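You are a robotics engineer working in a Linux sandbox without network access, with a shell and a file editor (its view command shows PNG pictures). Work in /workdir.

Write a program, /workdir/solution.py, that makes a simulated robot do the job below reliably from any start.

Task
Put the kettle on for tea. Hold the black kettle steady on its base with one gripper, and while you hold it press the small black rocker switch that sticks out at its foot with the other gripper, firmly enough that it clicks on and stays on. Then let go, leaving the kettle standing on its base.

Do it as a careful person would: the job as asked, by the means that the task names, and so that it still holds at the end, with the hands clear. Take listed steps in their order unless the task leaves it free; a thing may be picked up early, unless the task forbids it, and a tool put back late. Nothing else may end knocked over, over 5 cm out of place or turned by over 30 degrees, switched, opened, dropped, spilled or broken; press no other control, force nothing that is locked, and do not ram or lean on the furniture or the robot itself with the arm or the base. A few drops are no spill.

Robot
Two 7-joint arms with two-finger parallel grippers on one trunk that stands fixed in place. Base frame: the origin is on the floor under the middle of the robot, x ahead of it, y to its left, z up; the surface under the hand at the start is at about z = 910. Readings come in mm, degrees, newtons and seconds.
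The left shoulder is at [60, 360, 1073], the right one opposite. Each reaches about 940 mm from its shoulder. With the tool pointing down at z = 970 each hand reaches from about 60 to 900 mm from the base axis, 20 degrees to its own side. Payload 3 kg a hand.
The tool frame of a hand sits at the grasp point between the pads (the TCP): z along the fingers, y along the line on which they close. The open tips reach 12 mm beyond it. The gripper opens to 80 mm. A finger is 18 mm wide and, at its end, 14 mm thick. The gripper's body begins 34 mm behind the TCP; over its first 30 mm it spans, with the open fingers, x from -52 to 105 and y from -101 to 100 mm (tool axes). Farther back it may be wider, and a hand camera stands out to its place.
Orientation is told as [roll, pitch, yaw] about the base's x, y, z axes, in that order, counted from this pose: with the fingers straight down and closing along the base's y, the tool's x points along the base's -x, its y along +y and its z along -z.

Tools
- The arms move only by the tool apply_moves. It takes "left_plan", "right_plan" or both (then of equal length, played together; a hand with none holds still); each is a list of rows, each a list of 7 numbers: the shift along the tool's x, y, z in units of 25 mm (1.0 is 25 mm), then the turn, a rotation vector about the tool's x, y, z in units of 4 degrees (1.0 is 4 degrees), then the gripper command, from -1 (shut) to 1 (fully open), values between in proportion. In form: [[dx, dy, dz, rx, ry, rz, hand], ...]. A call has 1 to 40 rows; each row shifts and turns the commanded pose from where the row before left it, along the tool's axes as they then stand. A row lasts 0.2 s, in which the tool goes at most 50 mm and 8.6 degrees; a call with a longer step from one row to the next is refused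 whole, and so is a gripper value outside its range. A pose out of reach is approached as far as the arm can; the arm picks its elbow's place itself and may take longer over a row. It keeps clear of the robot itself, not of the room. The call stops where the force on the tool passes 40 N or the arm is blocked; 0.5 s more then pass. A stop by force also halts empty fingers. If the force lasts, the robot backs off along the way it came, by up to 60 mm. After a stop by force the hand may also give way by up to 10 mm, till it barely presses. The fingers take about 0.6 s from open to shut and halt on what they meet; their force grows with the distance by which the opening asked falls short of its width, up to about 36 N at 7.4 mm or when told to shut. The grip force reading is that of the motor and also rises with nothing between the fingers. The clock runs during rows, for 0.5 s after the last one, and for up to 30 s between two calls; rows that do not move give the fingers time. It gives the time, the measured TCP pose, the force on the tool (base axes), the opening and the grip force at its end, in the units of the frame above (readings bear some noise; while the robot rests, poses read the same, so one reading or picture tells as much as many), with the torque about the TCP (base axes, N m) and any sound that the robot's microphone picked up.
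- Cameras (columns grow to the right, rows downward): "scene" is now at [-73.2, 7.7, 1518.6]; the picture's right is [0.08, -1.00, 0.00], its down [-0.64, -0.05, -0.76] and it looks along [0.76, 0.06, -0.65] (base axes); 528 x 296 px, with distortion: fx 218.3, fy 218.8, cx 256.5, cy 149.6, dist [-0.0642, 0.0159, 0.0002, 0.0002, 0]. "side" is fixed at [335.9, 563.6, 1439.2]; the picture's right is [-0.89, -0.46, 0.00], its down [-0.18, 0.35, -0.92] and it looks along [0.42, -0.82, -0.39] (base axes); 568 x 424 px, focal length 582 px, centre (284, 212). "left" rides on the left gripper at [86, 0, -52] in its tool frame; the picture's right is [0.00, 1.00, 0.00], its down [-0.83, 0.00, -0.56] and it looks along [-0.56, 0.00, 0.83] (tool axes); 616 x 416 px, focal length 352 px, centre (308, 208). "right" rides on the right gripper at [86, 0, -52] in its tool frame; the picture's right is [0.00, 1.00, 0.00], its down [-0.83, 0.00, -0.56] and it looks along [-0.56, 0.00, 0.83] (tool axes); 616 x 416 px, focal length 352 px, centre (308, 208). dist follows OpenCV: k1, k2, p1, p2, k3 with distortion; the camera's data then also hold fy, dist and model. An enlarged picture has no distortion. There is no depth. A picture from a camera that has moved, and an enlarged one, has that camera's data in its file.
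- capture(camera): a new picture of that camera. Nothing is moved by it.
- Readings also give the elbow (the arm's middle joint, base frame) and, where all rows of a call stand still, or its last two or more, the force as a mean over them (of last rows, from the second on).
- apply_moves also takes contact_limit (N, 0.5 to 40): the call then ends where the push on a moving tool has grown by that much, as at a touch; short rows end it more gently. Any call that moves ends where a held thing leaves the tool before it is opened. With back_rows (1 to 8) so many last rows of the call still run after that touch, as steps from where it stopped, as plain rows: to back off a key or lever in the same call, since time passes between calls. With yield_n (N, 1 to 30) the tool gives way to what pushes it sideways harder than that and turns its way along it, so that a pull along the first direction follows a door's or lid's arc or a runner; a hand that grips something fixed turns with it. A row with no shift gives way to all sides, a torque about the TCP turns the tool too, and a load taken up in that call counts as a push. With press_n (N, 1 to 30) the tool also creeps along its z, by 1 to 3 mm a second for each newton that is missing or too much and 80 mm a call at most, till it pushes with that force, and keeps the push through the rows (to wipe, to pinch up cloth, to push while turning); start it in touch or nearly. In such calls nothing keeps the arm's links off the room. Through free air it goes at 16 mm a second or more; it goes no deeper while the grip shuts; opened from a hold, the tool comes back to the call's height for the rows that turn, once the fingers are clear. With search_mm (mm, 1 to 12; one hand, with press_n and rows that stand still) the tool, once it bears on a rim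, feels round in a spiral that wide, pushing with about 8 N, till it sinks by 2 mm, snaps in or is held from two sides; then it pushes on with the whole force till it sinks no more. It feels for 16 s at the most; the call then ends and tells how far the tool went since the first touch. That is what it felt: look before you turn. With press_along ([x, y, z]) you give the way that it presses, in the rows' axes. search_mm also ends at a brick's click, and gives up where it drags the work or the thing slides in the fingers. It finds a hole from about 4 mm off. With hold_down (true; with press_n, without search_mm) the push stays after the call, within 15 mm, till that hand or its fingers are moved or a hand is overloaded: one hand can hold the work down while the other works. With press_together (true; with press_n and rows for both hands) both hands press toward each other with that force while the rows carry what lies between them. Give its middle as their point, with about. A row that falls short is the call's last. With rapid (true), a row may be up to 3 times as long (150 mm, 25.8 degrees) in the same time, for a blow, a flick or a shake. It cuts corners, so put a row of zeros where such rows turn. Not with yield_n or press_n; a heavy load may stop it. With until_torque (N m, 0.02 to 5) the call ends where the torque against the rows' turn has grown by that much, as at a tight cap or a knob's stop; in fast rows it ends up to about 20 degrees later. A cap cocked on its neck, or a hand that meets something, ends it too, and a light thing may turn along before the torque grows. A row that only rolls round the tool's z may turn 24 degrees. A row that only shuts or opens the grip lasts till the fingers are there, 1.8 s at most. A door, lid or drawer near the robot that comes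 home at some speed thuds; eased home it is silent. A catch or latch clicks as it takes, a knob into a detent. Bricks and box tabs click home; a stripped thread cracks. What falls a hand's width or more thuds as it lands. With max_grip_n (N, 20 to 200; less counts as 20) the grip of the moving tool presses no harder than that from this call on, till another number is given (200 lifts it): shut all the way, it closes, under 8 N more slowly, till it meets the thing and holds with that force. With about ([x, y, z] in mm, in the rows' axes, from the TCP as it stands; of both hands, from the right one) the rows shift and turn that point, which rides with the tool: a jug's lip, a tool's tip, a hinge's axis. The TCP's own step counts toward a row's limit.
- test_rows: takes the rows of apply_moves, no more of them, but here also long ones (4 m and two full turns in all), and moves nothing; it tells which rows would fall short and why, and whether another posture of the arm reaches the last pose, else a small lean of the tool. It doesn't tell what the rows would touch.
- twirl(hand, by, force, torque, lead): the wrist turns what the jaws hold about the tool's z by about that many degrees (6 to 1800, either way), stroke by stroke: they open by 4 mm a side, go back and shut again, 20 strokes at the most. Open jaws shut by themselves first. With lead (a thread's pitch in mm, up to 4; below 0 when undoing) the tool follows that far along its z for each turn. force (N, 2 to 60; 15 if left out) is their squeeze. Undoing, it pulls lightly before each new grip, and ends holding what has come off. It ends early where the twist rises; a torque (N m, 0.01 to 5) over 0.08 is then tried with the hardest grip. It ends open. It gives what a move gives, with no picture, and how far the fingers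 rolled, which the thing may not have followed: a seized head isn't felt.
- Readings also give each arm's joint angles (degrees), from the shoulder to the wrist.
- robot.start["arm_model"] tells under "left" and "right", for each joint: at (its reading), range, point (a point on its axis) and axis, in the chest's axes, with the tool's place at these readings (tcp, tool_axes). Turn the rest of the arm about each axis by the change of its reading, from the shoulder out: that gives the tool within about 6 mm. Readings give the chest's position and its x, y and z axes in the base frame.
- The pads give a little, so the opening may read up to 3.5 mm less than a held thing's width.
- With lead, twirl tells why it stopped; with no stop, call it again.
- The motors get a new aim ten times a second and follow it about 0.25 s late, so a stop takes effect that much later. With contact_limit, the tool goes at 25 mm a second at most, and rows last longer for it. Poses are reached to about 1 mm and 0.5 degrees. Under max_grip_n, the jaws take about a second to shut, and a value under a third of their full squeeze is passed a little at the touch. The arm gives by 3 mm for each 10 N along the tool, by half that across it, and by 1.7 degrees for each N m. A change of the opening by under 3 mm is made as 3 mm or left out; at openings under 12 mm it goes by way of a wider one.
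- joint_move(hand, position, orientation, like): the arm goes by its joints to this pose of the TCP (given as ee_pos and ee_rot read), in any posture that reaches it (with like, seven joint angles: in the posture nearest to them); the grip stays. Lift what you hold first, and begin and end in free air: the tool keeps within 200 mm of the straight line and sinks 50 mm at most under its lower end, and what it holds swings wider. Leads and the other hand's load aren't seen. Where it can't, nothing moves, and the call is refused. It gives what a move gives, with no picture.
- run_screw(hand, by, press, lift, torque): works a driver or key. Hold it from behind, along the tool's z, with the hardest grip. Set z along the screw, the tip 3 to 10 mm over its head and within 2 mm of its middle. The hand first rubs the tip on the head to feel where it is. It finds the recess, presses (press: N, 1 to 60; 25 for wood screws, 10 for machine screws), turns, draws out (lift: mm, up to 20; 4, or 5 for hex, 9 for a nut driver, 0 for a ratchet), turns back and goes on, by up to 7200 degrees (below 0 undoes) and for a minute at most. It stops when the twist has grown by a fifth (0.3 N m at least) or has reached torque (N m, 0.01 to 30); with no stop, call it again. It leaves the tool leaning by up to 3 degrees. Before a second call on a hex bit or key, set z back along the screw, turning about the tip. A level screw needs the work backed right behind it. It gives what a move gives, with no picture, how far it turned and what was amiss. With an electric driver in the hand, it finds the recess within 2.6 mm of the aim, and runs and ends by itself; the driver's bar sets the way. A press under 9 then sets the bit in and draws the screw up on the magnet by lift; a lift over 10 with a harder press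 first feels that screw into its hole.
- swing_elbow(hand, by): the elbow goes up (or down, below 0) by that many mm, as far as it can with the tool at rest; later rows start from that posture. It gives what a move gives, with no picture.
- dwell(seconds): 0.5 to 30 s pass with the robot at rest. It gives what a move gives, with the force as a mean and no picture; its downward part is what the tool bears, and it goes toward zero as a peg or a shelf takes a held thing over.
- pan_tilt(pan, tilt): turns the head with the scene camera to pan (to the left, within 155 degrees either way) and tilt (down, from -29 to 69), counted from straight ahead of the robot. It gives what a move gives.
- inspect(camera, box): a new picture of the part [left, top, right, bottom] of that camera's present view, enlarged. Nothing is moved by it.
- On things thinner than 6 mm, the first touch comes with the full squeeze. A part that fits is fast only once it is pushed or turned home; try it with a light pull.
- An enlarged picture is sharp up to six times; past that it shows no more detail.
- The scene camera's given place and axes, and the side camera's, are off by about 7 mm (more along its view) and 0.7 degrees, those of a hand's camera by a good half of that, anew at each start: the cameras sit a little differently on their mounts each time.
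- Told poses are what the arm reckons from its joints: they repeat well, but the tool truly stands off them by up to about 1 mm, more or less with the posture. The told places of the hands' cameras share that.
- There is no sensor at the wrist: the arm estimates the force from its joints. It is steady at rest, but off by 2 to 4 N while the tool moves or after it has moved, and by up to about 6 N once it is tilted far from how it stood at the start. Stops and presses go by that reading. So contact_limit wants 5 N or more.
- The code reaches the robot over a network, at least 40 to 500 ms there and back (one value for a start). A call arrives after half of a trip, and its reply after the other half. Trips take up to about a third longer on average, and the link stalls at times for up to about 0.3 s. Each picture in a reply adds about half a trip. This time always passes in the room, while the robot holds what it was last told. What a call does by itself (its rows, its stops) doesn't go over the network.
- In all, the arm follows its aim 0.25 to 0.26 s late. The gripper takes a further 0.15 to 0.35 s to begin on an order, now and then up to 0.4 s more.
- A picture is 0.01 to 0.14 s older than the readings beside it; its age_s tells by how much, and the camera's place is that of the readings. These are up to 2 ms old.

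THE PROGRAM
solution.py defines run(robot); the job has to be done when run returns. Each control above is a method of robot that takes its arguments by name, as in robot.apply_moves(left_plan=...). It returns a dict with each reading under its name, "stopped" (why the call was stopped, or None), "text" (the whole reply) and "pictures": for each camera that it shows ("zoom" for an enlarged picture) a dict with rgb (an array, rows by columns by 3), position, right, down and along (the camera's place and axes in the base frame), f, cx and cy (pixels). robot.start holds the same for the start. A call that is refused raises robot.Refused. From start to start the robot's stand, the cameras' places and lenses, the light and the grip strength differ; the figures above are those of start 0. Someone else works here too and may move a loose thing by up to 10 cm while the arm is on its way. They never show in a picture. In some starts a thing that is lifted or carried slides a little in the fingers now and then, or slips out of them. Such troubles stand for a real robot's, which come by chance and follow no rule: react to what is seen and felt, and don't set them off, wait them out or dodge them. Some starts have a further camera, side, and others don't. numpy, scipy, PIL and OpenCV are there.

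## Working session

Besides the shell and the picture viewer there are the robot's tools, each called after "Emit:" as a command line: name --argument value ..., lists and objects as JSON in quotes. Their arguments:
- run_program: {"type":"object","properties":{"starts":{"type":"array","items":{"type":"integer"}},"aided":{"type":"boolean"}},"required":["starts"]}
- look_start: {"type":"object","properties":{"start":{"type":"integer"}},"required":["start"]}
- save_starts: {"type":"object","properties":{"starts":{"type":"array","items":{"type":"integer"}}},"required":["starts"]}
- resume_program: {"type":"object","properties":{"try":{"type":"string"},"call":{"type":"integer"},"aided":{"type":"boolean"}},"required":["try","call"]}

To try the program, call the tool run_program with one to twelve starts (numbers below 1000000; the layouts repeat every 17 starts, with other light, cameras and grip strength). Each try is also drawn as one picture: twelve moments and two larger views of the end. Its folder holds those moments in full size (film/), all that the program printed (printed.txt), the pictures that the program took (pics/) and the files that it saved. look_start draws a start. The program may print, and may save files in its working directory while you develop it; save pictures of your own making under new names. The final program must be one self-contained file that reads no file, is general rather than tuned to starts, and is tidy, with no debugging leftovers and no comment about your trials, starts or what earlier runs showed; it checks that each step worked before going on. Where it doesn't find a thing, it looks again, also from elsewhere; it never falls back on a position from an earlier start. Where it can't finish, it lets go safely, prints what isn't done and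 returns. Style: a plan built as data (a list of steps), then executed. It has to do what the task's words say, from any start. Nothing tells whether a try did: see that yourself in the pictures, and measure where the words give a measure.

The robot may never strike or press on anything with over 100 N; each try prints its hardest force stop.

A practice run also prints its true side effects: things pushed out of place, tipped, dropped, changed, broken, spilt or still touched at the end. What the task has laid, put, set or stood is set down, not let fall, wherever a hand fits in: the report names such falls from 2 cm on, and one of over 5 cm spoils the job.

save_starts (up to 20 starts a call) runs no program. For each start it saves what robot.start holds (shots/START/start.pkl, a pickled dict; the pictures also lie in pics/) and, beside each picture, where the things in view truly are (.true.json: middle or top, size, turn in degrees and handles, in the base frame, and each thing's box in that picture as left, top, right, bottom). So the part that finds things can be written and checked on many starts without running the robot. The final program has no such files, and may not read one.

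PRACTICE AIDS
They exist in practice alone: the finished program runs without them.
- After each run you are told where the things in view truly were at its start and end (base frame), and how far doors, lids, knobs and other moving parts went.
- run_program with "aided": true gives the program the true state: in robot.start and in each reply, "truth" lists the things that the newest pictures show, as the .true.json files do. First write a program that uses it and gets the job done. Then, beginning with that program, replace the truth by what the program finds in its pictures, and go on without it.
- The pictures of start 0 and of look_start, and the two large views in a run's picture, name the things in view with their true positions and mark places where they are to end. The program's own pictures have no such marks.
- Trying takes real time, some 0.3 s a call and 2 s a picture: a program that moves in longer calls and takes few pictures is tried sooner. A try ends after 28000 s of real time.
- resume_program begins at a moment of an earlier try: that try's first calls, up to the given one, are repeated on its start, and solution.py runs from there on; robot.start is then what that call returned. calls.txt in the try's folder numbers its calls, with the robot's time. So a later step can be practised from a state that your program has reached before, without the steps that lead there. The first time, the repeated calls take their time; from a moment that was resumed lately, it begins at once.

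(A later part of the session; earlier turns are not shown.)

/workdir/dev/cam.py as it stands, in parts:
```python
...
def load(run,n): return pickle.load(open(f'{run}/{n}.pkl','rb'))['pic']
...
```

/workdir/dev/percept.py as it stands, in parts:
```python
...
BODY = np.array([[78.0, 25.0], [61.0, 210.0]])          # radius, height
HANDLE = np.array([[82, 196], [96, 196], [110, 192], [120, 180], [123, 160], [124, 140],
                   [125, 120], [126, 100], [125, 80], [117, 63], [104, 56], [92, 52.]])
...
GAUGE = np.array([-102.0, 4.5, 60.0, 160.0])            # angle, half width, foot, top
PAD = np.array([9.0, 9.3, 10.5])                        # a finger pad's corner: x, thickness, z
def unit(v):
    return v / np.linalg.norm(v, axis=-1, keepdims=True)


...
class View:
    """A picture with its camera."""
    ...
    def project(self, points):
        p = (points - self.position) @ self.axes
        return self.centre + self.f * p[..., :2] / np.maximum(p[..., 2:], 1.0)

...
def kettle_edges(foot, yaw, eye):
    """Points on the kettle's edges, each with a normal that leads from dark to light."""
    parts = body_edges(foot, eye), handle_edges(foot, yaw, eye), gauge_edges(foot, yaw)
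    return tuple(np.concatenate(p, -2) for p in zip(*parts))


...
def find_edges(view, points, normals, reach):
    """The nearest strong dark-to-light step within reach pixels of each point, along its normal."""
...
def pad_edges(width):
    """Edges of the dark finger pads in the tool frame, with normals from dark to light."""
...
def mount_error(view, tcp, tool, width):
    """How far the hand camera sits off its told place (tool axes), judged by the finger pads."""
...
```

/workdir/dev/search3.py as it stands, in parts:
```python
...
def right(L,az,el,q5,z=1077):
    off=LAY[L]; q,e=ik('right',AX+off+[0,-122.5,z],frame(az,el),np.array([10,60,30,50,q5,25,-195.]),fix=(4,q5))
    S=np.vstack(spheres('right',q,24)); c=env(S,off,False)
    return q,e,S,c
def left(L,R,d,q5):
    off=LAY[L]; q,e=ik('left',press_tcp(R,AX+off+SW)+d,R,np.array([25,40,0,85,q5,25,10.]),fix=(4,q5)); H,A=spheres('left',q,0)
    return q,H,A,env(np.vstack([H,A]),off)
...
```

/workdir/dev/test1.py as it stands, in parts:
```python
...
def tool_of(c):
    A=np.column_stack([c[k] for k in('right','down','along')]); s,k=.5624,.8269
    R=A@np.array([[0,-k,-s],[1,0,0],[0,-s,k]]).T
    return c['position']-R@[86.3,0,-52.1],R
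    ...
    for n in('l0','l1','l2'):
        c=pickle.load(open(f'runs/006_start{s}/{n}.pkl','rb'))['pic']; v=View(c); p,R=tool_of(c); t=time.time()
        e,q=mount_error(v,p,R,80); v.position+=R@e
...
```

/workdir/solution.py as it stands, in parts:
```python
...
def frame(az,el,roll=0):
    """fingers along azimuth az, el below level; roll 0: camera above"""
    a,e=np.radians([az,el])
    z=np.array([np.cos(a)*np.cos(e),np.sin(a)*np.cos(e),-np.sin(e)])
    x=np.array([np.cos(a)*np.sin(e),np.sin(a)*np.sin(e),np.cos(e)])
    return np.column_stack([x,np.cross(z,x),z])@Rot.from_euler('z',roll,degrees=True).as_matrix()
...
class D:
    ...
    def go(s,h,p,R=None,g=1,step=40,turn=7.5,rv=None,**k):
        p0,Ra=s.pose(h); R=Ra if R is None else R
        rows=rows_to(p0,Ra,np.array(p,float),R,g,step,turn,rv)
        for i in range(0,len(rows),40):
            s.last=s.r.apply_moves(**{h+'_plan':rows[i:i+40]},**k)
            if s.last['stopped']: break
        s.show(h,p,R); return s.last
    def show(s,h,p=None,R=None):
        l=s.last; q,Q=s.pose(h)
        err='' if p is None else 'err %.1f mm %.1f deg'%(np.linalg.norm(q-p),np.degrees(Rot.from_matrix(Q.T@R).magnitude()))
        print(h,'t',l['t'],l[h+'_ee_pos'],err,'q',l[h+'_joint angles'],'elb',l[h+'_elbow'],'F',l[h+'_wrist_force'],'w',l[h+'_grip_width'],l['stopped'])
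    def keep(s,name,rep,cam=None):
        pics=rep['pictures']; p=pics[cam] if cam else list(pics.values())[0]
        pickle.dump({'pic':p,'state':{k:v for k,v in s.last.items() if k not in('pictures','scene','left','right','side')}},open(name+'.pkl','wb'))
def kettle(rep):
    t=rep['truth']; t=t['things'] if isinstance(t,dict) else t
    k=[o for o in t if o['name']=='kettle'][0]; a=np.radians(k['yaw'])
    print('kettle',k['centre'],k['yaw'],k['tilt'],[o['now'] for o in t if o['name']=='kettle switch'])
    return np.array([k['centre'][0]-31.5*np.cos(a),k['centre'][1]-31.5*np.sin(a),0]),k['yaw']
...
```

View /workdir/view/a.png

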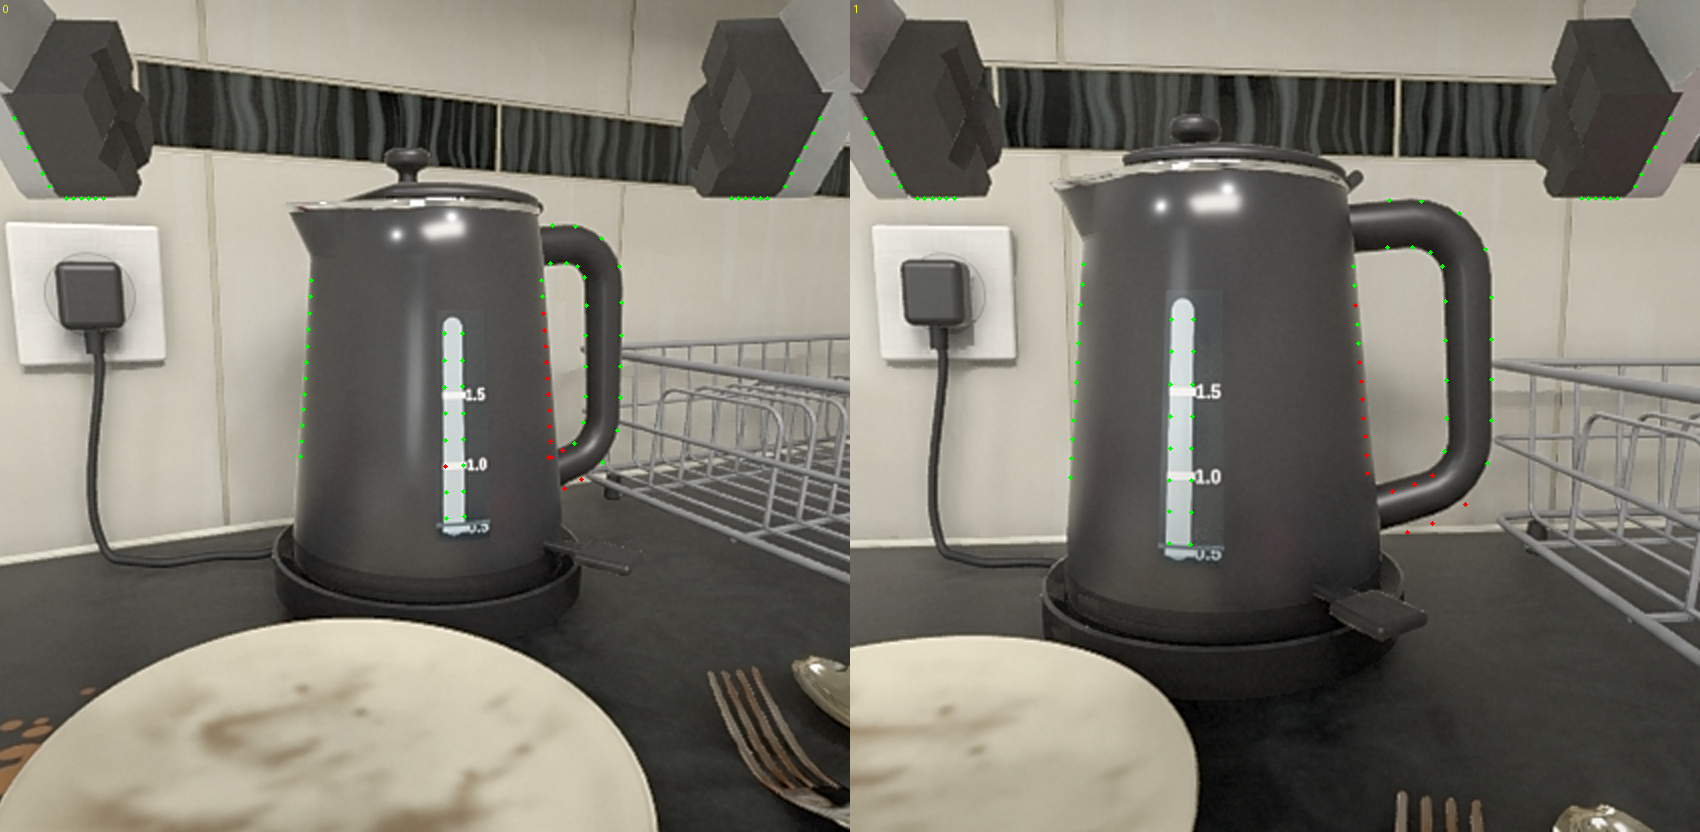

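```bash
cd /workdir; cat > dev/calib.py <<'EOF'
import sys,glob,pickle; sys.path.insert(0,'dev')
import percept as P; from percept import *; from test1 import tool_of
def axis(s): return np.array({0:[875,8.],3:[875,8.],6:[875,8.],1:[925,108.],4:[925,108.],7:[925,108.]}.get(s%17,[875,58.]))
data=[]
for s in(0,2,3,4,5,8):
    data.append((s,[pickle.load(open(f'runs/006_start{s}/{n}.pkl','rb'))['pic'] for n in('l0','l1','l2')]))
data.append((1,[pickle.load(open(f'runs/007_start1/{n}.pkl','rb'))['pic'] for n in('l0','l1')]))
P.HANDLE[-3:]=[[117,68],[104,62],[92,58]]
H0=P.HANDLE.copy(); T=unit(np.gradient(H0,axis=0)); N=np.c_[-T[:,1],T[:,0]]
def setshape(x):
    P.BODY[:,0]=x[:2]; P.HANDLE_RADIUS=x[2]; P.GAUGE[:2]=x[3:5]; P.PAD[1:]=x[5:7]; P.HANDLE[:]=H0+N*x[7:19,None]
x0=np.r_[78,61,11,-102,4.5,9.3,10.5,np.zeros(12)]; views=[]; cam0=[]
for k,(s,cs) in enumerate(data):
    for c in cs: views.append((k,s,View(c),*tool_of(c)))
    v=views[-1]; cam0.append(np.r_[mount_error(v[2],v[3],v[4],80)[0],0,0,0])
x=np.r_[x0,np.ravel(cam0)]
def edges(x,vw):
    k,s,v,p,R=vw; e=x[19+6*k:25+6*k]; eye=v.position+R@e[:3]
    A,B=kettle_edges(np.r_[axis(s),910],-90,eye); a,b=pad_edges(80)
    A=np.vstack([A,p+a@R.T]);B=np.vstack([B,b@R.T])
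    return v.position+(A-eye)@Rotation.from_rotvec(v.axes@e[3:],degrees=True).as_matrix(),B
for reach in(8,6,4,3,3):
    setshape(x); F=[find_edges(vw[2],*edges(x,vw),reach) for vw in views]
    def res(x,raw=False):
        setshape(x); r=[np.sum((vw[2].project(edges(x,vw)[0])-f[0])*f[1],1)*f[2] for vw,f in zip(views,F)]
        if raw: return np.array(r)
        return np.r_[np.arcsinh(np.concatenate(r)/max(.5,reach/5))*.5,(x[:19]-x0)/10,(x[19:].reshape(-1,6)/[4,4,4,.4,.4,.4]).ravel()]
    x=least_squares(res,x,max_nfev=8).x
setshape(x); r=res(x,True)
print('rms',np.sqrt((r**2).mean()),'median',np.median(abs(r))); print(x[:7].round(2)); print(P.HANDLE.round(1).tolist()); print(x[19:].reshape(-1,6).round(2)); print(np.median(r,0).round(1))
EOF
python3 dev/calib.py
```

```text
rms 0.557157027317649 median 0.2909785689588206
[  79.14   60.32   11.   -105.21    5.04    8.55   10.17]
[[82.0, 194.5], [95.9, 195.3], [109.1, 190.7], [119.1, 179.6], [122.7, 160.0], [123.9, 140.0], [125.0, 120.0], [126.2, 100.0], [125.5, 79.9], [117.8, 67.0], [104.9, 59.7], [92.6, 56.1]]
[[-2.84  0.33  9.31 -0.07 -0.77  0.02]
 [ 0.17 -0.34  0.25  0.17  0.26 -0.07]
 [-5.59 -0.28  0.38  0.26 -0.2   0.66]
 [-5.28  1.57  4.23  0.3  -0.17 -0.38]
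 [-2.7   6.21  2.32 -0.06 -0.37 -0.06]
 [-0.57  0.98 -2.55  0.07  0.24  0.18]
 [-2.41 -2.16  3.58 -0.45 -0.92  0.15]]
[-0.6 -0.4 -0.3 -0.2 -0.   0.1  0.   0.1  0.3  0.3  0.4  0.5  0.8  0.6
  0.5  0.4  0.2  0.2 -0.2 -0.2 -0.7 -0.7 -1.1 -1.  -0.2 -0.4 -0.1 -0.2
 -0.1  0.1  0.3  0.4  0.5  0.4  0.1 -0.1 -0.2 -0.4 -0.2 -0.2 -0.2  0.1
  0.3  0.4  0.5  0.3  0.  -0.1  0.4  0.4  0.4  0.  -0.1 -0.3 -0.4 -0.6
  0.2  0.1  0.6  0.  -0.1 -0.3 -0.3 -0.2 -0.  -0.  -0.1 -0.  -0.1 -0.1
  0.5  0.2  0.1 -0.1 -0.2 -0.4 -0.2 -0.2 -0.2 -0.   0.1  0.1 -0.2 -0.1
 -0.   0.1  0.2  0.3]
```

```bash
cd /workdir; python3 - <<'EOF'
s=open('dev/calib.py').read()
s=s.replace("x=np.r_[x0,np.ravel(cam0)]","x=np.r_[x0,np.ravel(cam0),0,0,0,0,0,0]")
s=s.replace("    A=np.vstack([A,p+a@R.T])","    o=np.r_[axis(s),1000]; A=o+(A-o)@Rotation.from_rotvec([x[-3],x[-2],0],degrees=True).as_matrix().T\n    A=np.vstack([A,p+a@R.T])")
s=s.replace("max_nfev=8","max_nfev=15,x_scale='jac'")
open('dev/calib.py','w').write(s)
EOF
python3 dev/calib.py
```

```text
rms 0.518461494067798 median 0.27478629275147937
[  79.11   60.39   10.99 -105.22    5.04    8.79   10.5 ]
[[82.0, 193.5], [95.8, 194.3], [108.7, 190.1], [118.9, 179.5], [122.8, 160.0], [123.9, 140.0], [125.0, 120.0], [126.0, 100.0], [125.6, 79.8], [118.2, 66.6], [105.3, 58.8], [92.9, 55.2]]
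[[-2.5   0.1   9.25 -0.04 -0.71 -0.11]
 [ 0.55 -0.48  0.26  0.17  0.32 -0.11]
 [-5.21 -0.4   0.41  0.26 -0.15  0.61]
 [-4.89  1.45  4.26  0.29 -0.12 -0.43]
 [-2.36  6.13  2.33 -0.05 -0.33 -0.12]
 [-0.17  0.84 -2.53  0.06  0.29  0.12]
 [-2.04 -2.33  3.6  -0.45 -0.85  0.09]
 [ 0.   -0.    0.   -0.52 -0.18  0.  ]]
[-0.2 -0.1 -0.1 -0.   0.   0.1  0.   0.   0.1  0.1  0.2  0.2  0.3  0.2
  0.3  0.3  0.1  0.3 -0.1 -0.  -0.4 -0.3 -0.6 -0.4 -0.2 -0.4 -0.2 -0.3
 -0.1  0.1  0.3  0.4  0.4  0.3  0.1 -0.1 -0.1 -0.3 -0.2 -0.3 -0.1  0.1
  0.3  0.4  0.6  0.3  0.  -0.1  0.7  0.8  0.5  0.1 -0.2 -0.5 -0.6 -0.9
 -0.1 -0.1  0.3 -0.  -0.  -0.1 -0.   0.2  0.   0.  -0.   0.  -0.1  0.
  0.6  0.2  0.1 -0.1 -0.3 -0.5 -0.1 -0.1  0.   0.   0.1  0.2 -0.3 -0.2
 -0.   0.1  0.2  0.2]
```

```bash
cd /workdir; cat > final.py <<'EOF'
"""Puts the kettle on: the right hand holds it by its handle, the left presses its switch.

The kettle is found by laying its outline on the pictures, first of the head camera
and then, closely, of the left hand's camera. All hand poses are given relative to it.
Lengths are in mm and angles in degrees.
"""
from collections import namedtuple

import cv2
import numpy as np
from scipy.ndimage import map_coordinates
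from scipy.optimize import least_squares
from scipy.spatial.transform import Rotation

Pose = namedtuple("Pose", "position axes")      # axes: the tool's x, y and z as columns
Kettle = namedtuple("Kettle", "x y yaw")        # its axis, and the way that its handle points

UP = np.array([0.0, 0.0, 1.0])
FINGERS_DOWN = np.diag([-1.0, 1.0, -1.0])
COUNTER_Z = 910.0

# The shape of the kettle on its base. Radii count from its axis, heights from the
# counter and angles from the handle, anticlockwise as seen from above.
BODY_RADIUS, BODY_TAPER = 81.6, -0.101
HANDLE_LINE = np.array([[82.0, 194.5], [95.9, 195.3], [109.1, 190.7], [119.1, 179.6],
                        [122.7, 160.0], [123.9, 140.0], [125.0, 120.0], [126.2, 100.0],
                        [125.5, 79.9], [117.8, 67.0], [104.9, 59.7], [92.6, 56.1]])
HANDLE_RADIUS = 11.0
HANDLE_GRIP_WIDTHS = (17.0, 33.0)
GAUGE_ANGLE, GAUGE_HALF_WIDTH, GAUGE_HEIGHTS = -105.2, 5.0, (60.0, 150.0)
HOLD_POINT = (0.0, 122.0, 166.0)                # angle, radius, height
SWITCH_POINT = (-60.0, 119.0, 42.0)
LAMP_POINT = (-60.0, 109.0, 34.0)
SWITCH_TRAVEL = 11.0

# The gripper, in the tool frame.
PAD_SIDE, PAD_THICKNESS, PAD_END = 9.0, 8.7, 10.3
PRESSING_EDGE = np.array([9.0, 7.0, 12.0])
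OPEN, AROUND_HANDLE, SHUT = 1.0, 0.4, -1.0

# Hand attitudes: heading (from the handle's way), dip and roll. They keep the wrists above
# the counter and leave room for both hands between the kettle and what stands beside it.
HOLD_ATTITUDES = [(128, 36, 0), (123, 36, 0), (118, 35, 0), (134, 38, 0)]
PRESS_ATTITUDE = (61, 57, 155)
# Places for the left hand to look from: angle, radius, height and dip.
FAR_LOOK = (-105.0, 265.0, 190.0, 44.0)
NEAR_LOOK = (-108.0, 175.0, 175.0, 42.0)
# The left hand's way to the switch, as (angle, distance, height) off the pressing pose.
WAY_TO_SWITCH = [(-147, 100, 70), (-150, 42, 24), (0, 0, 10)]
# For each press: its force (N), and a shift of the aim (angle, distance).
PRESSES = [(10, 0, 0), (14, 30, 6), (18, -120, 6)]

REST = {"left": Pose(np.array([450.0, 320.0, 1200.0]), FINGERS_DOWN),
        "right": Pose(np.array([450.0, -320.0, 1200.0]), FINGERS_DOWN)}
REST_POSTURE = [5, -29, 4, 128, 2, 80, 8]
HOLD_POSTURE = [-30, 30, 55, 105, -25, 10, -190]    # elbow out, hand camera on top
HEAD_LOOKS = [(0, 28), (0, 36), (25, 30), (-25, 30)]

TOUCH_N = 10.0
GRIP_N = 30.0
ROUNDS = 4


class Setback(Exception):
    """A step did not work."""


# ---------------------------------------------------------------- geometry

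def unit(v):
    return v / np.linalg.norm(v, axis=-1, keepdims=True)


def polar(angle, radius=1.0, height=0.0):
    a = np.radians(angle)
    return np.stack(np.broadcast_arrays(radius * np.cos(a), radius * np.sin(a), height), -1)


def foot_of(kettle):
    return np.array([kettle.x, kettle.y, COUNTER_Z])


def place(kettle, angle, radius, height):
    return foot_of(kettle) + polar(kettle.yaw + angle, radius, height)


def attitude(kettle, heading, dip, roll):
    """Tool axes with the fingers along heading and dipped; at roll 0 the camera is on top."""
    turn = Rotation.from_euler("ZYZ", [kettle.yaw + heading, 90 + dip, 180 + roll], degrees=True)
    return turn.as_matrix()


def backed_off(pose, distance):
    return Pose(pose.position - distance * pose.axes[:, 2], pose.axes)


def hold_pose(kettle, hold_attitude):
    return Pose(place(kettle, *HOLD_POINT), attitude(kettle, *hold_attitude))


def look_pose(kettle, look):
    angle, radius, height, dip = look
    return Pose(place(kettle, angle, radius, height), attitude(kettle, angle + 180, dip, 180))


def press_pose(kettle, angle, distance, height):
    """The left hand this far off the pose in which its fingertips touch the switch."""
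    axes = attitude(kettle, *PRESS_ATTITUDE)
    touching = place(kettle, *SWITCH_POINT) - axes @ PRESSING_EDGE
    return Pose(touching + polar(kettle.yaw + angle, distance, height), axes)


def displacement(a, b):
    """The most that the kettle's axis or its handle differs between two sightings."""
    return max(np.hypot(a.x - b.x, a.y - b.y), np.linalg.norm(place(a, *HOLD_POINT) - place(b, *HOLD_POINT)))


def pose_difference(a, b):
    """The shift (base axes) and the turn (a's axes, degrees) that lead from a to b."""
    return b.position - a.position, Rotation.from_matrix(a.axes.T @ b.axes).as_rotvec(degrees=True)


def rows_between(a, b, grip, step):
    """Rows that lead straight from pose a to pose b, at most step mm each."""
    shift, turn = pose_difference(a, b)
    count = int(np.ceil(max(1, np.linalg.norm(shift) / step, np.linalg.norm(turn) / 7)))
    rows = []
    for i in range(count):
        axes = a.axes @ Rotation.from_rotvec(turn * i / count, degrees=True).as_matrix()
        rows.append(np.r_[axes.T @ shift / count / 25, turn / count / 4, grip].tolist())
    return rows


# ---------------------------------------------------------------- vision

class View:
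    """An undistorted picture with its camera, which may be shifted off its told place."""

    def __init__(self, picture, shift=0.0):
        self.rgb = np.asarray(picture["rgb"], np.float32)
        self.brightness = cv2.GaussianBlur(self.rgb.mean(2), (0, 0), 0.8)
        self.position = np.array(picture["position"], float) + shift
        self.axes = np.column_stack([picture[key] for key in ("right", "down", "along")])
        self.f = picture["f"]
        self.centre = np.array([picture["cx"], picture["cy"]]) - 0.5

    def project(self, points):
        p = (points - self.position) @ self.axes
        return self.centre + self.f * p[..., :2] / np.maximum(p[..., 2:], 1.0)

    def sample(self, pixels):
        """The brightness at these pixels; NaN outside the picture."""
        return map_coordinates(self.brightness, [pixels[..., 1], pixels[..., 0]], order=1, cval=np.nan)


# Edges are pairs of points and normals; each normal leads from the dark side to the light one.

def tube_edges(centres, tangents, radii, eye, taper=0.0):
    """Both outlines of a dark, round tube as seen from eye."""
    to_eye = eye - centres
    along = np.sum(to_eye * tangents, -1, keepdims=True)
    across = to_eye - along * tangents
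    facing = np.clip((radii + taper * along) / np.linalg.norm(across, axis=-1, keepdims=True), -1, 1)
    side = np.sqrt(1 - facing ** 2) * np.cross(tangents, unit(across))
    normals = [facing * unit(across) + sign * side for sign in (1, -1)]
    return np.concatenate([centres + radii * n for n in normals], -2), np.concatenate(normals, -2)


def body_edges(foot, eye):
    heights = np.linspace(75, 175, 12)[:, None]
    return tube_edges(foot[..., None, :] + heights * UP, UP, BODY_RADIUS + BODY_TAPER * heights, eye, BODY_TAPER)


def handle_edges(foot, yaw, eye):
    line = polar(np.asarray(yaw)[..., None], *HANDLE_LINE.T)
    return tube_edges(foot[..., None, :] + line, unit(np.gradient(line, axis=-2)), HANDLE_RADIUS, eye)


def gauge_edges(foot, yaw):
    angle = np.asarray(yaw)[..., None] + GAUGE_ANGLE
    heights = np.linspace(*GAUGE_HEIGHTS, 8)
    line = foot[..., None, :] + polar(angle, BODY_RADIUS + BODY_TAPER * heights, heights)
    side = polar(angle + 90, np.ones(len(heights)))
    return (np.concatenate([line - GAUGE_HALF_WIDTH * side, line + GAUGE_HALF_WIDTH * side], -2),
            np.concatenate([side, -side], -2))


def kettle_edges(foot, yaw, eye):
    parts = body_edges(foot, eye), handle_edges(foot, yaw, eye), gauge_edges(foot, yaw)
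    return tuple(np.concatenate(p, -2) for p in zip(*parts))


def pad_edges(hand_pose, opening):
    """The backs and the ends of the dark finger pads."""
    y = opening / 2 + PAD_THICKNESS
    backs = [[PAD_SIDE, s * y, PAD_END - d, 0, s, 0] for s in (-1, 1) for d in np.linspace(2, 12, 6)]
    ends = [[PAD_SIDE, s * (y - d), PAD_END, 0, 0, 1] for s in (-1, 1) for d in np.linspace(1.5, 6.5, 6)]
    edges = np.array(backs + ends)
    return hand_pose.position + edges[:, :3] @ hand_pose.axes.T, edges[:, 3:] @ hand_pose.axes.T


def edge_score(view, points, normals, reach):
    """How clearly (-1 to 1) the picture turns from dark to light within reach mm of these edges."""
    dark, light = (view.sample(view.project(points + s * reach * normals)) + 10 for s in (-1, 1))
    return np.nan_to_num(np.clip(np.log(light / dark) / 0.7, -1, 1)).mean(-1)


def snap_edges(view, points, normals, reach):
    """Seeks a dark-to-light step within reach pixels of each point, along its normal.

    Gives the pixels of the steps, the normals in the picture, and which steps are clear."""
    pixels = view.project(points)
    ways = unit(view.project(points + 0.5 * normals) - pixels + 1e-9)
    steps = np.arange(-reach - 1.5, reach + 2, 0.5)
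    profile = view.sample(pixels[:, None] + steps[:, None] * ways[:, None])
    rise, steps = np.nan_to_num(profile[:, 4:] - profile[:, :-4]), steps[2:-2]
    best = np.argmax((rise * np.exp(-0.5 * (steps / reach) ** 2))[:, 1:-1], 1) + 1
    rows = np.arange(len(points))
    before, peak, after = (rise[rows, best + k] for k in (-1, 0, 1))
    between = np.clip(0.5 * (after - before) / np.maximum(2 * peak - before - after, 1e-6), -1, 1)
    clear = peak > 3 + 0.12 * np.nan_to_num(profile[rows, best + 2])
    return pixels + (steps[best] + 0.5 * between)[:, None] * ways, ways, clear


def fit_edges(view, edges_of, guess, spread, reaches):
    """Adjusts the values that edges_of takes till its edges lie on those of the picture.

    Gives the values and the share of the edge points that the picture bears out."""
    values = guess
    for reach in reaches:
        pixels, ways, clear = snap_edges(view, *edges_of(values), reach)

        def misses(v):
            return np.sum((view.project(edges_of(v)[0]) - pixels) * ways, 1)[clear]

        def residuals(v):
            return np.r_[np.arcsinh(misses(v) / max(0.5, reach / 5)), (v - guess) / spread]

        values = least_squares(residuals, values, x_scale=spread, max_nfev=20).x
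    return values, np.sum(np.abs(misses(values)) < 1.5) / len(clear)


def mount_error(view, hand_pose, opening):
    """How far a hand's camera sits off its told place (tool axes), judged by the pads, or None."""
    points, normals = pad_edges(hand_pose, opening)
    grid = np.arange(-12, 12.1, 0.8)
    errors = np.stack(np.meshgrid(grid, grid, grid), -1).reshape(-1, 3)
    scores = edge_score(view, points - (errors @ hand_pose.axes.T)[:, None], normals, 1.0)
    guess = errors[np.argmax(scores - 0.0005 * np.sum(errors ** 2, 1))]
    error, share = fit_edges(view, lambda v: (points - hand_pose.axes @ v, normals), guess, np.full(3, 5.0), (4, 3))
    return error if share > 0.7 else None


def locate_kettle(view, xs, ys, tilt_spread):
    """Seeks the kettle on a grid over the counter and fits its outline; None if it isn't there."""
    reach = max(3.0, ys[1] - ys[0])
    feet = np.stack(np.meshgrid(xs, ys, [COUNTER_Z]), -1).reshape(-1, 3)
    feet = feet[np.argsort(-edge_score(view, *body_edges(feet, view.position), reach))[:200]]
    yaws = np.arange(-180.0, 180.0, 5.0)
    feet, yaws = np.repeat(feet, len(yaws), 0), np.tile(yaws, len(feet))
    best = np.argmax(edge_score(view, *kettle_edges(feet, yaws, view.position), reach))

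    def edges_of(values):
        x, y, z, yaw, camera_pitch, camera_roll = values
        points, normals = kettle_edges(np.array([x, y, z]), yaw, view.position)
        tilt = Rotation.from_rotvec(view.axes @ [camera_pitch, 0, camera_roll], degrees=True)
        return view.position + tilt.apply(points - view.position), normals

    spread = np.array([40, 40, 2, 20, tilt_spread, tilt_spread])
    values, share = fit_edges(view, edges_of, np.r_[feet[best], yaws[best], 0, 0], spread, (8, 5, 3))
    return Kettle(*values[[0, 1, 3]]) if share > 0.6 else None


def lamp_is_lit(view, kettle):
    """Whether the blue lamp on the switch glows."""
    lamp = place(kettle, *LAMP_POINT)
    pixels_per_mm = view.f / np.linalg.norm(lamp - view.position)
    rows, columns = np.indices(view.brightness.shape)
    u, v = view.project(lamp)
    near = np.hypot(columns - u, rows - v) < 13 * pixels_per_mm
    red, _, blue = view.rgb[near].T
    glowing = (blue > 100) & (blue > red + 40)
    return glowing.sum() > 3 * pixels_per_mm ** 2


# ---------------------------------------------------------------- motion

class Hand:
    """One arm. It remembers its way into tight places, so that it can leave by the same way."""

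    def __init__(self, robot, name):
        self.robot, self.name = robot, name
        self.reply = robot.start
        self.grip = OPEN
        self.way_back = []

    def reading(self, key):
        return self.reply[f"{self.name}_{key}"]

    @property
    def pose(self):
        turn = Rotation.from_euler("xyz", self.reading("ee_rot"), degrees=True)
        return Pose(np.array(self.reading("ee_pos"), float), turn.as_matrix() @ FINGERS_DOWN)

    def is_at(self, pose, tolerance):
        shift, turn = pose_difference(self.pose, pose)
        return np.linalg.norm(shift) < tolerance and np.linalg.norm(turn) < tolerance

    def play(self, rows, **options):
        """Runs the rows; gives the reason if they were stopped."""
        for first in range(0, len(rows), 40):
            self.reply = self.robot.apply_moves(**{f"{self.name}_plan": rows[first:first + 40]}, **options)
            if self.reply["stopped"]:
                return self.reply["stopped"]
        return None

    def refresh(self):
        self.play([[0.0] * 6 + [self.grip]])

    def set_grip(self, grip, **options):
        self.grip = grip
        self.play([[0.0] * 6 + [grip]] * 2, **options)

    def can_reach(self, pose):
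        rows = rows_between(self.pose, pose, self.grip, 25)
        return "every row is in reach" in self.robot.test_rows(**{f"{self.name}_plan": rows})["text"]

    def move(self, pose, step=30, **options):
        """Goes straight to the pose, and corrects once for what the arm had given under load."""
        for _ in range(2):
            stopped = self.play(rows_between(self.pose, pose, self.grip, step), **options)
            if stopped:
                raise Setback(f"the {self.name} hand was stopped ({stopped})")
            if self.is_at(pose, 2.5):
                return
        if not self.is_at(pose, 4.0):
            raise Setback(f"the {self.name} hand fell short of its aim")

    def swing(self, pose, posture):
        """Goes to a pose in free air by the joints, to end near the given posture."""
        orientation = Rotation.from_matrix(pose.axes @ FINGERS_DOWN).as_euler("xyz", degrees=True)
        self.reply = self.robot.joint_move(hand=self.name, position=pose.position.tolist(),
                                           orientation=orientation.tolist(), like=posture)
        if not self.is_at(pose, 6.0):
            raise Setback(f"the {self.name} arm did not get to its posture")

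    def advance(self, pose, careful=False):
        """Moves and notes the way back; a careful move is slow and ends at a touch."""
        self.way_back.append(self.pose)
        if careful:
            self.move(pose, step=5, contact_limit=TOUCH_N)
        else:
            self.move(pose)

    def retreat(self, legs=None):
        """Goes back the way it came, by so many legs or by all."""
        for _ in range(len(self.way_back) if legs is None else legs):
            self.move(self.way_back[-1], step=12)
            self.way_back.pop()


# ---------------------------------------------------------------- the job

class Job:
    """The steps of the plan, and what they have found out. A step that fails raises Setback."""

    def __init__(self, robot):
        self.robot = robot
        self.left, self.right = Hand(robot, "left"), Hand(robot, "right")
        self.camera_error = np.zeros(3)
        self.kettle = None
        self.hold_attitude = None
        self.right_is_swung_out = False

    def left_picture(self):
        self.left.reply = self.robot.capture(camera="left")
        return self.left.reply["pictures"]["left"]

    def left_view(self):
        picture = self.left_picture()
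        return View(picture, self.left.pose.axes @ self.camera_error)

    def sight_kettle(self):
        """Finds the kettle anew with the left camera; gives how far it is off the last sighting."""
        span = np.arange(-132.0, 133.0, 3.0)
        for _ in range(2):
            found = locate_kettle(self.left_view(), self.kettle.x + span, self.kettle.y + span, 0.4)
            if found:
                moved, self.kettle = displacement(found, self.kettle), found
                return moved
        raise Setback("the left camera does not see the kettle")

    def look_from(self, look):
        """Brings the left camera to this place before the kettle, following it if it is elsewhere."""
        for _ in range(4):
            self.left.move(look_pose(self.kettle, look))
            if self.sight_kettle() < 15:
                return
        raise Setback("the sightings of the kettle disagree")

    def check_hold(self):
        self.right.reply = self.robot.dwell(seconds=0.5)
        narrowest, widest = HANDLE_GRIP_WIDTHS
        if not (narrowest < self.right.reading("grip_width") < widest and self.right.reading("grasp_force") > 8):
            raise Setback("the right hand does not hold the handle")

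    def rest_hands(self):
        for hand in (self.left, self.right):
            hand.grip = OPEN
        self.left.move(REST["left"])
        if self.right_is_swung_out:
            self.right.swing(REST["right"], REST_POSTURE)
            self.right_is_swung_out = False
        else:
            self.right.move(REST["right"])

    def find_kettle(self):
        scene = self.robot.start["pictures"]["scene"]
        half = scene["f"] * np.array([0.42, 0.24])
        middle = np.array([scene["cx"], scene["cy"]])
        box = [int(v) for v in np.r_[middle - half, middle + half]]
        for pan, tilt in HEAD_LOOKS:
            self.robot.pan_tilt(pan=pan, tilt=tilt)
            view = View(self.robot.inspect(camera="scene", box=box)["pictures"]["zoom"])
            self.kettle = locate_kettle(view, np.arange(500.0, 1150.0, 10.0), np.arange(-600.0, 600.0, 5.0), 0.7)
            if self.kettle:
                return
        raise Setback("the head camera does not see the kettle")

    def measure_kettle(self):
        angle, radius, height, dip = FAR_LOOK
        for extra_dip in (0, 6, -6):
            self.left.move(look_pose(self.kettle, (angle, radius, height, dip + extra_dip)))
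            error = mount_error(View(self.left_picture()), self.left.pose, self.left.reading("grip_width"))
            if error is not None:
                self.camera_error = error
                break
        self.look_from(FAR_LOOK)
        self.look_from(NEAR_LOOK)

    def reach_for_handle(self):
        self.right_is_swung_out = True
        self.right.swing(backed_off(hold_pose(self.kettle, HOLD_ATTITUDES[0]), 230), HOLD_POSTURE)
        self.right.grip = AROUND_HANDLE
        if self.sight_kettle() > 15:
            raise Setback("the kettle was moved")
        reachable = (a for a in HOLD_ATTITUDES if self.right.can_reach(hold_pose(self.kettle, a)))
        self.hold_attitude = next(reachable, None)
        if self.hold_attitude is None:
            raise Setback("the handle is out of the right hand's reach")
        self.right.advance(backed_off(hold_pose(self.kettle, self.hold_attitude), 70))
        if self.sight_kettle() > 6:
            raise Setback("the kettle was moved")

    def grip_handle(self):
        before = self.kettle
        self.left.move(look_pose(self.kettle, FAR_LOOK))
        self.sight_kettle()
        far_sighting = self.kettle
        if displacement(before, far_sighting) > 8:
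            raise Setback("the kettle was moved")
        self.right.advance(hold_pose(before, self.hold_attitude), careful=True)
        self.right.set_grip(SHUT, max_grip_n=GRIP_N)
        self.check_hold()
        if self.sight_kettle() > 10:
            raise Setback("the kettle shifted as it was gripped")
        self.kettle = Kettle(*(np.array(before) + self.kettle - far_sighting))

    def reach_for_switch(self):
        self.left.grip = SHUT
        for leg, offset in enumerate(WAY_TO_SWITCH[:-1]):
            self.left.advance(press_pose(self.kettle, *offset), careful=leg > 0)

    def press_switch(self):
        hover = WAY_TO_SWITCH[-1][2]
        for force, angle, distance in PRESSES:
            self.left.advance(press_pose(self.kettle, angle, distance, hover), careful=True)
            self.check_hold()
            above = self.left.pose
            self.left.way_back.append(above)
            below = Pose(above.position - (hover + SWITCH_TRAVEL + 0.5 * force) * UP, above.axes)
            self.left.play(rows_between(above, below, SHUT, 1.5), contact_limit=force)
            print("Pressed the switch; heard:", self.left.reply.get("heard", "nothing"))
            self.left.retreat(legs=2)
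            self.check_hold()
            if lamp_is_lit(self.left_view(), self.kettle):
                return
        raise Setback("the switch does not stay on")

    def let_go(self):
        self.left.retreat()
        if self.right.grip == SHUT:
            self.right.set_grip(AROUND_HANDLE)
        if self.right.way_back and self.right.reading("grip_width") < HANDLE_GRIP_WIDTHS[1]:
            raise Setback("the right hand did not open")
        self.right.retreat()

    def check_result(self):
        if self.sight_kettle() > 12:
            raise Setback("the kettle does not stand where it stood")
        if not lamp_is_lit(self.left_view(), self.kettle):
            raise Setback("the switch is not on")

    def back_out(self):
        """Takes both hands away after a setback, as far as they will go."""
        for action in (self.left.retreat, self.let_go):
            try:
                action()
            except (Setback, self.robot.Refused) as trouble:
                print(f"While backing out: {trouble}.")
                self.left.way_back.clear()


PLAN = [
    ("draw the hands back", Job.rest_hands),
    ("find the kettle", Job.find_kettle),
    ("measure the kettle from near", Job.measure_kettle),
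    ("reach for the handle", Job.reach_for_handle),
    ("hold the kettle by its handle", Job.grip_handle),
    ("reach for the switch", Job.reach_for_switch),
    ("press the switch on", Job.press_switch),
    ("let go", Job.let_go),
    ("check that the kettle stands and is on", Job.check_result),
]


def execute(job, plan):
    """Runs the steps in order; gives the names of those that are not done."""
    for number, (name, step) in enumerate(plan):
        try:
            step(job)
        except (Setback, job.robot.Refused) as trouble:
            print(f"Could not {name}: {trouble}.")
            job.back_out()
            return [name for name, _ in plan[number:]]
    return []


def run(robot):
    job = Job(robot)
    for _ in range(ROUNDS):
        not_done = execute(job, PLAN)
        if not not_done:
            print("The kettle is on and stands on its base.")
            return
    print("Not done:", "; ".join(not_done) + ".")
EOF
cat > dev/hook.py <<'EOF'


# ---- development wrapper
import pickle
_run = run
class _Spy:
    def __init__(s, robot): s._r = robot; s.start = robot.start; s.Refused = robot.Refused; s.log = []
    def __getattr__(s, name):
        f = getattr(s._r, name)
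        def call(**k):
            rep = f(**k); s.log.append((name, k, {a: b for a, b in rep.items() if a not in ('scene', 'left', 'right', 'side', 'zoom')})); return rep
        return call
_locate = locate_kettle
def run(robot):
    global locate_kettle
    spy = _Spy(robot); found = []
    def loc(*a):
        k = _locate(*a); found.append((len(spy.log), None if k is None else tuple(k))); return k
    locate_kettle = loc
    try: _run(spy)
    finally: pickle.dump((spy.log, found), open('log.pkl', 'wb'))
EOF
python3 - <<'EOF'
import sys; sys.path[:0]=['.','dev']
import final as F, base, numpy as np
k=F.Kettle(875,8,-90)
print(abs(F.attitude(k,128,36,0)-base.frame(38,36)).max(),abs(F.attitude(k,61,57,155)-base.frame(-29,57,155)).max())
print(F.look_pose(k,F.FAR_LOOK).position,F.look_pose(k,F.NEAR_LOOK).position,[F.press_pose(k,*o).position-F.press_pose(k,0,0,0).position for o in F.WAY_TO_SWITCH])
from cam import load
for s in(0,2,3,4,5,8):
    print(s,np.round(F.locate_kettle(F.View(load(f'runs/006_start{s}','h1')),np.arange(500.0, 1150.0, 10.0), np.arange(-600.0, 600.0, 5.0), 0.7),1))
for n in('l2','l3','l4','l6','l7','l8'): print(n,F.lamp_is_lit(F.View(load('runs/007_start1',n)),F.Kettle(927,107,-89.5)))
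EOF
cat final.py dev/hook.py > solution.py
```

```text
1.1102230246251565e-16 3.3306690738754696e-16
[ 619.02965603   76.58704695 1100.        ] [ 708.56510965   62.07797402 1085.        ] [array([-54.4639035 ,  83.86705679,  70.        ]), array([-21.        ,  36.37306696,  24.        ]), array([ 0.,  0., 10.])]
0 [869.2   8.  -90.1]
2 [842.1  66.8 -89.5]
3 [869.4  18.  -89.9]
4 [923.9 102.7 -90.1]
5 [879.6  65.5 -89.7]
8 [877.9  67.5 -89.6]
l2 False
l3 False
l4 False
l6 True
l7 True
l8 False
```

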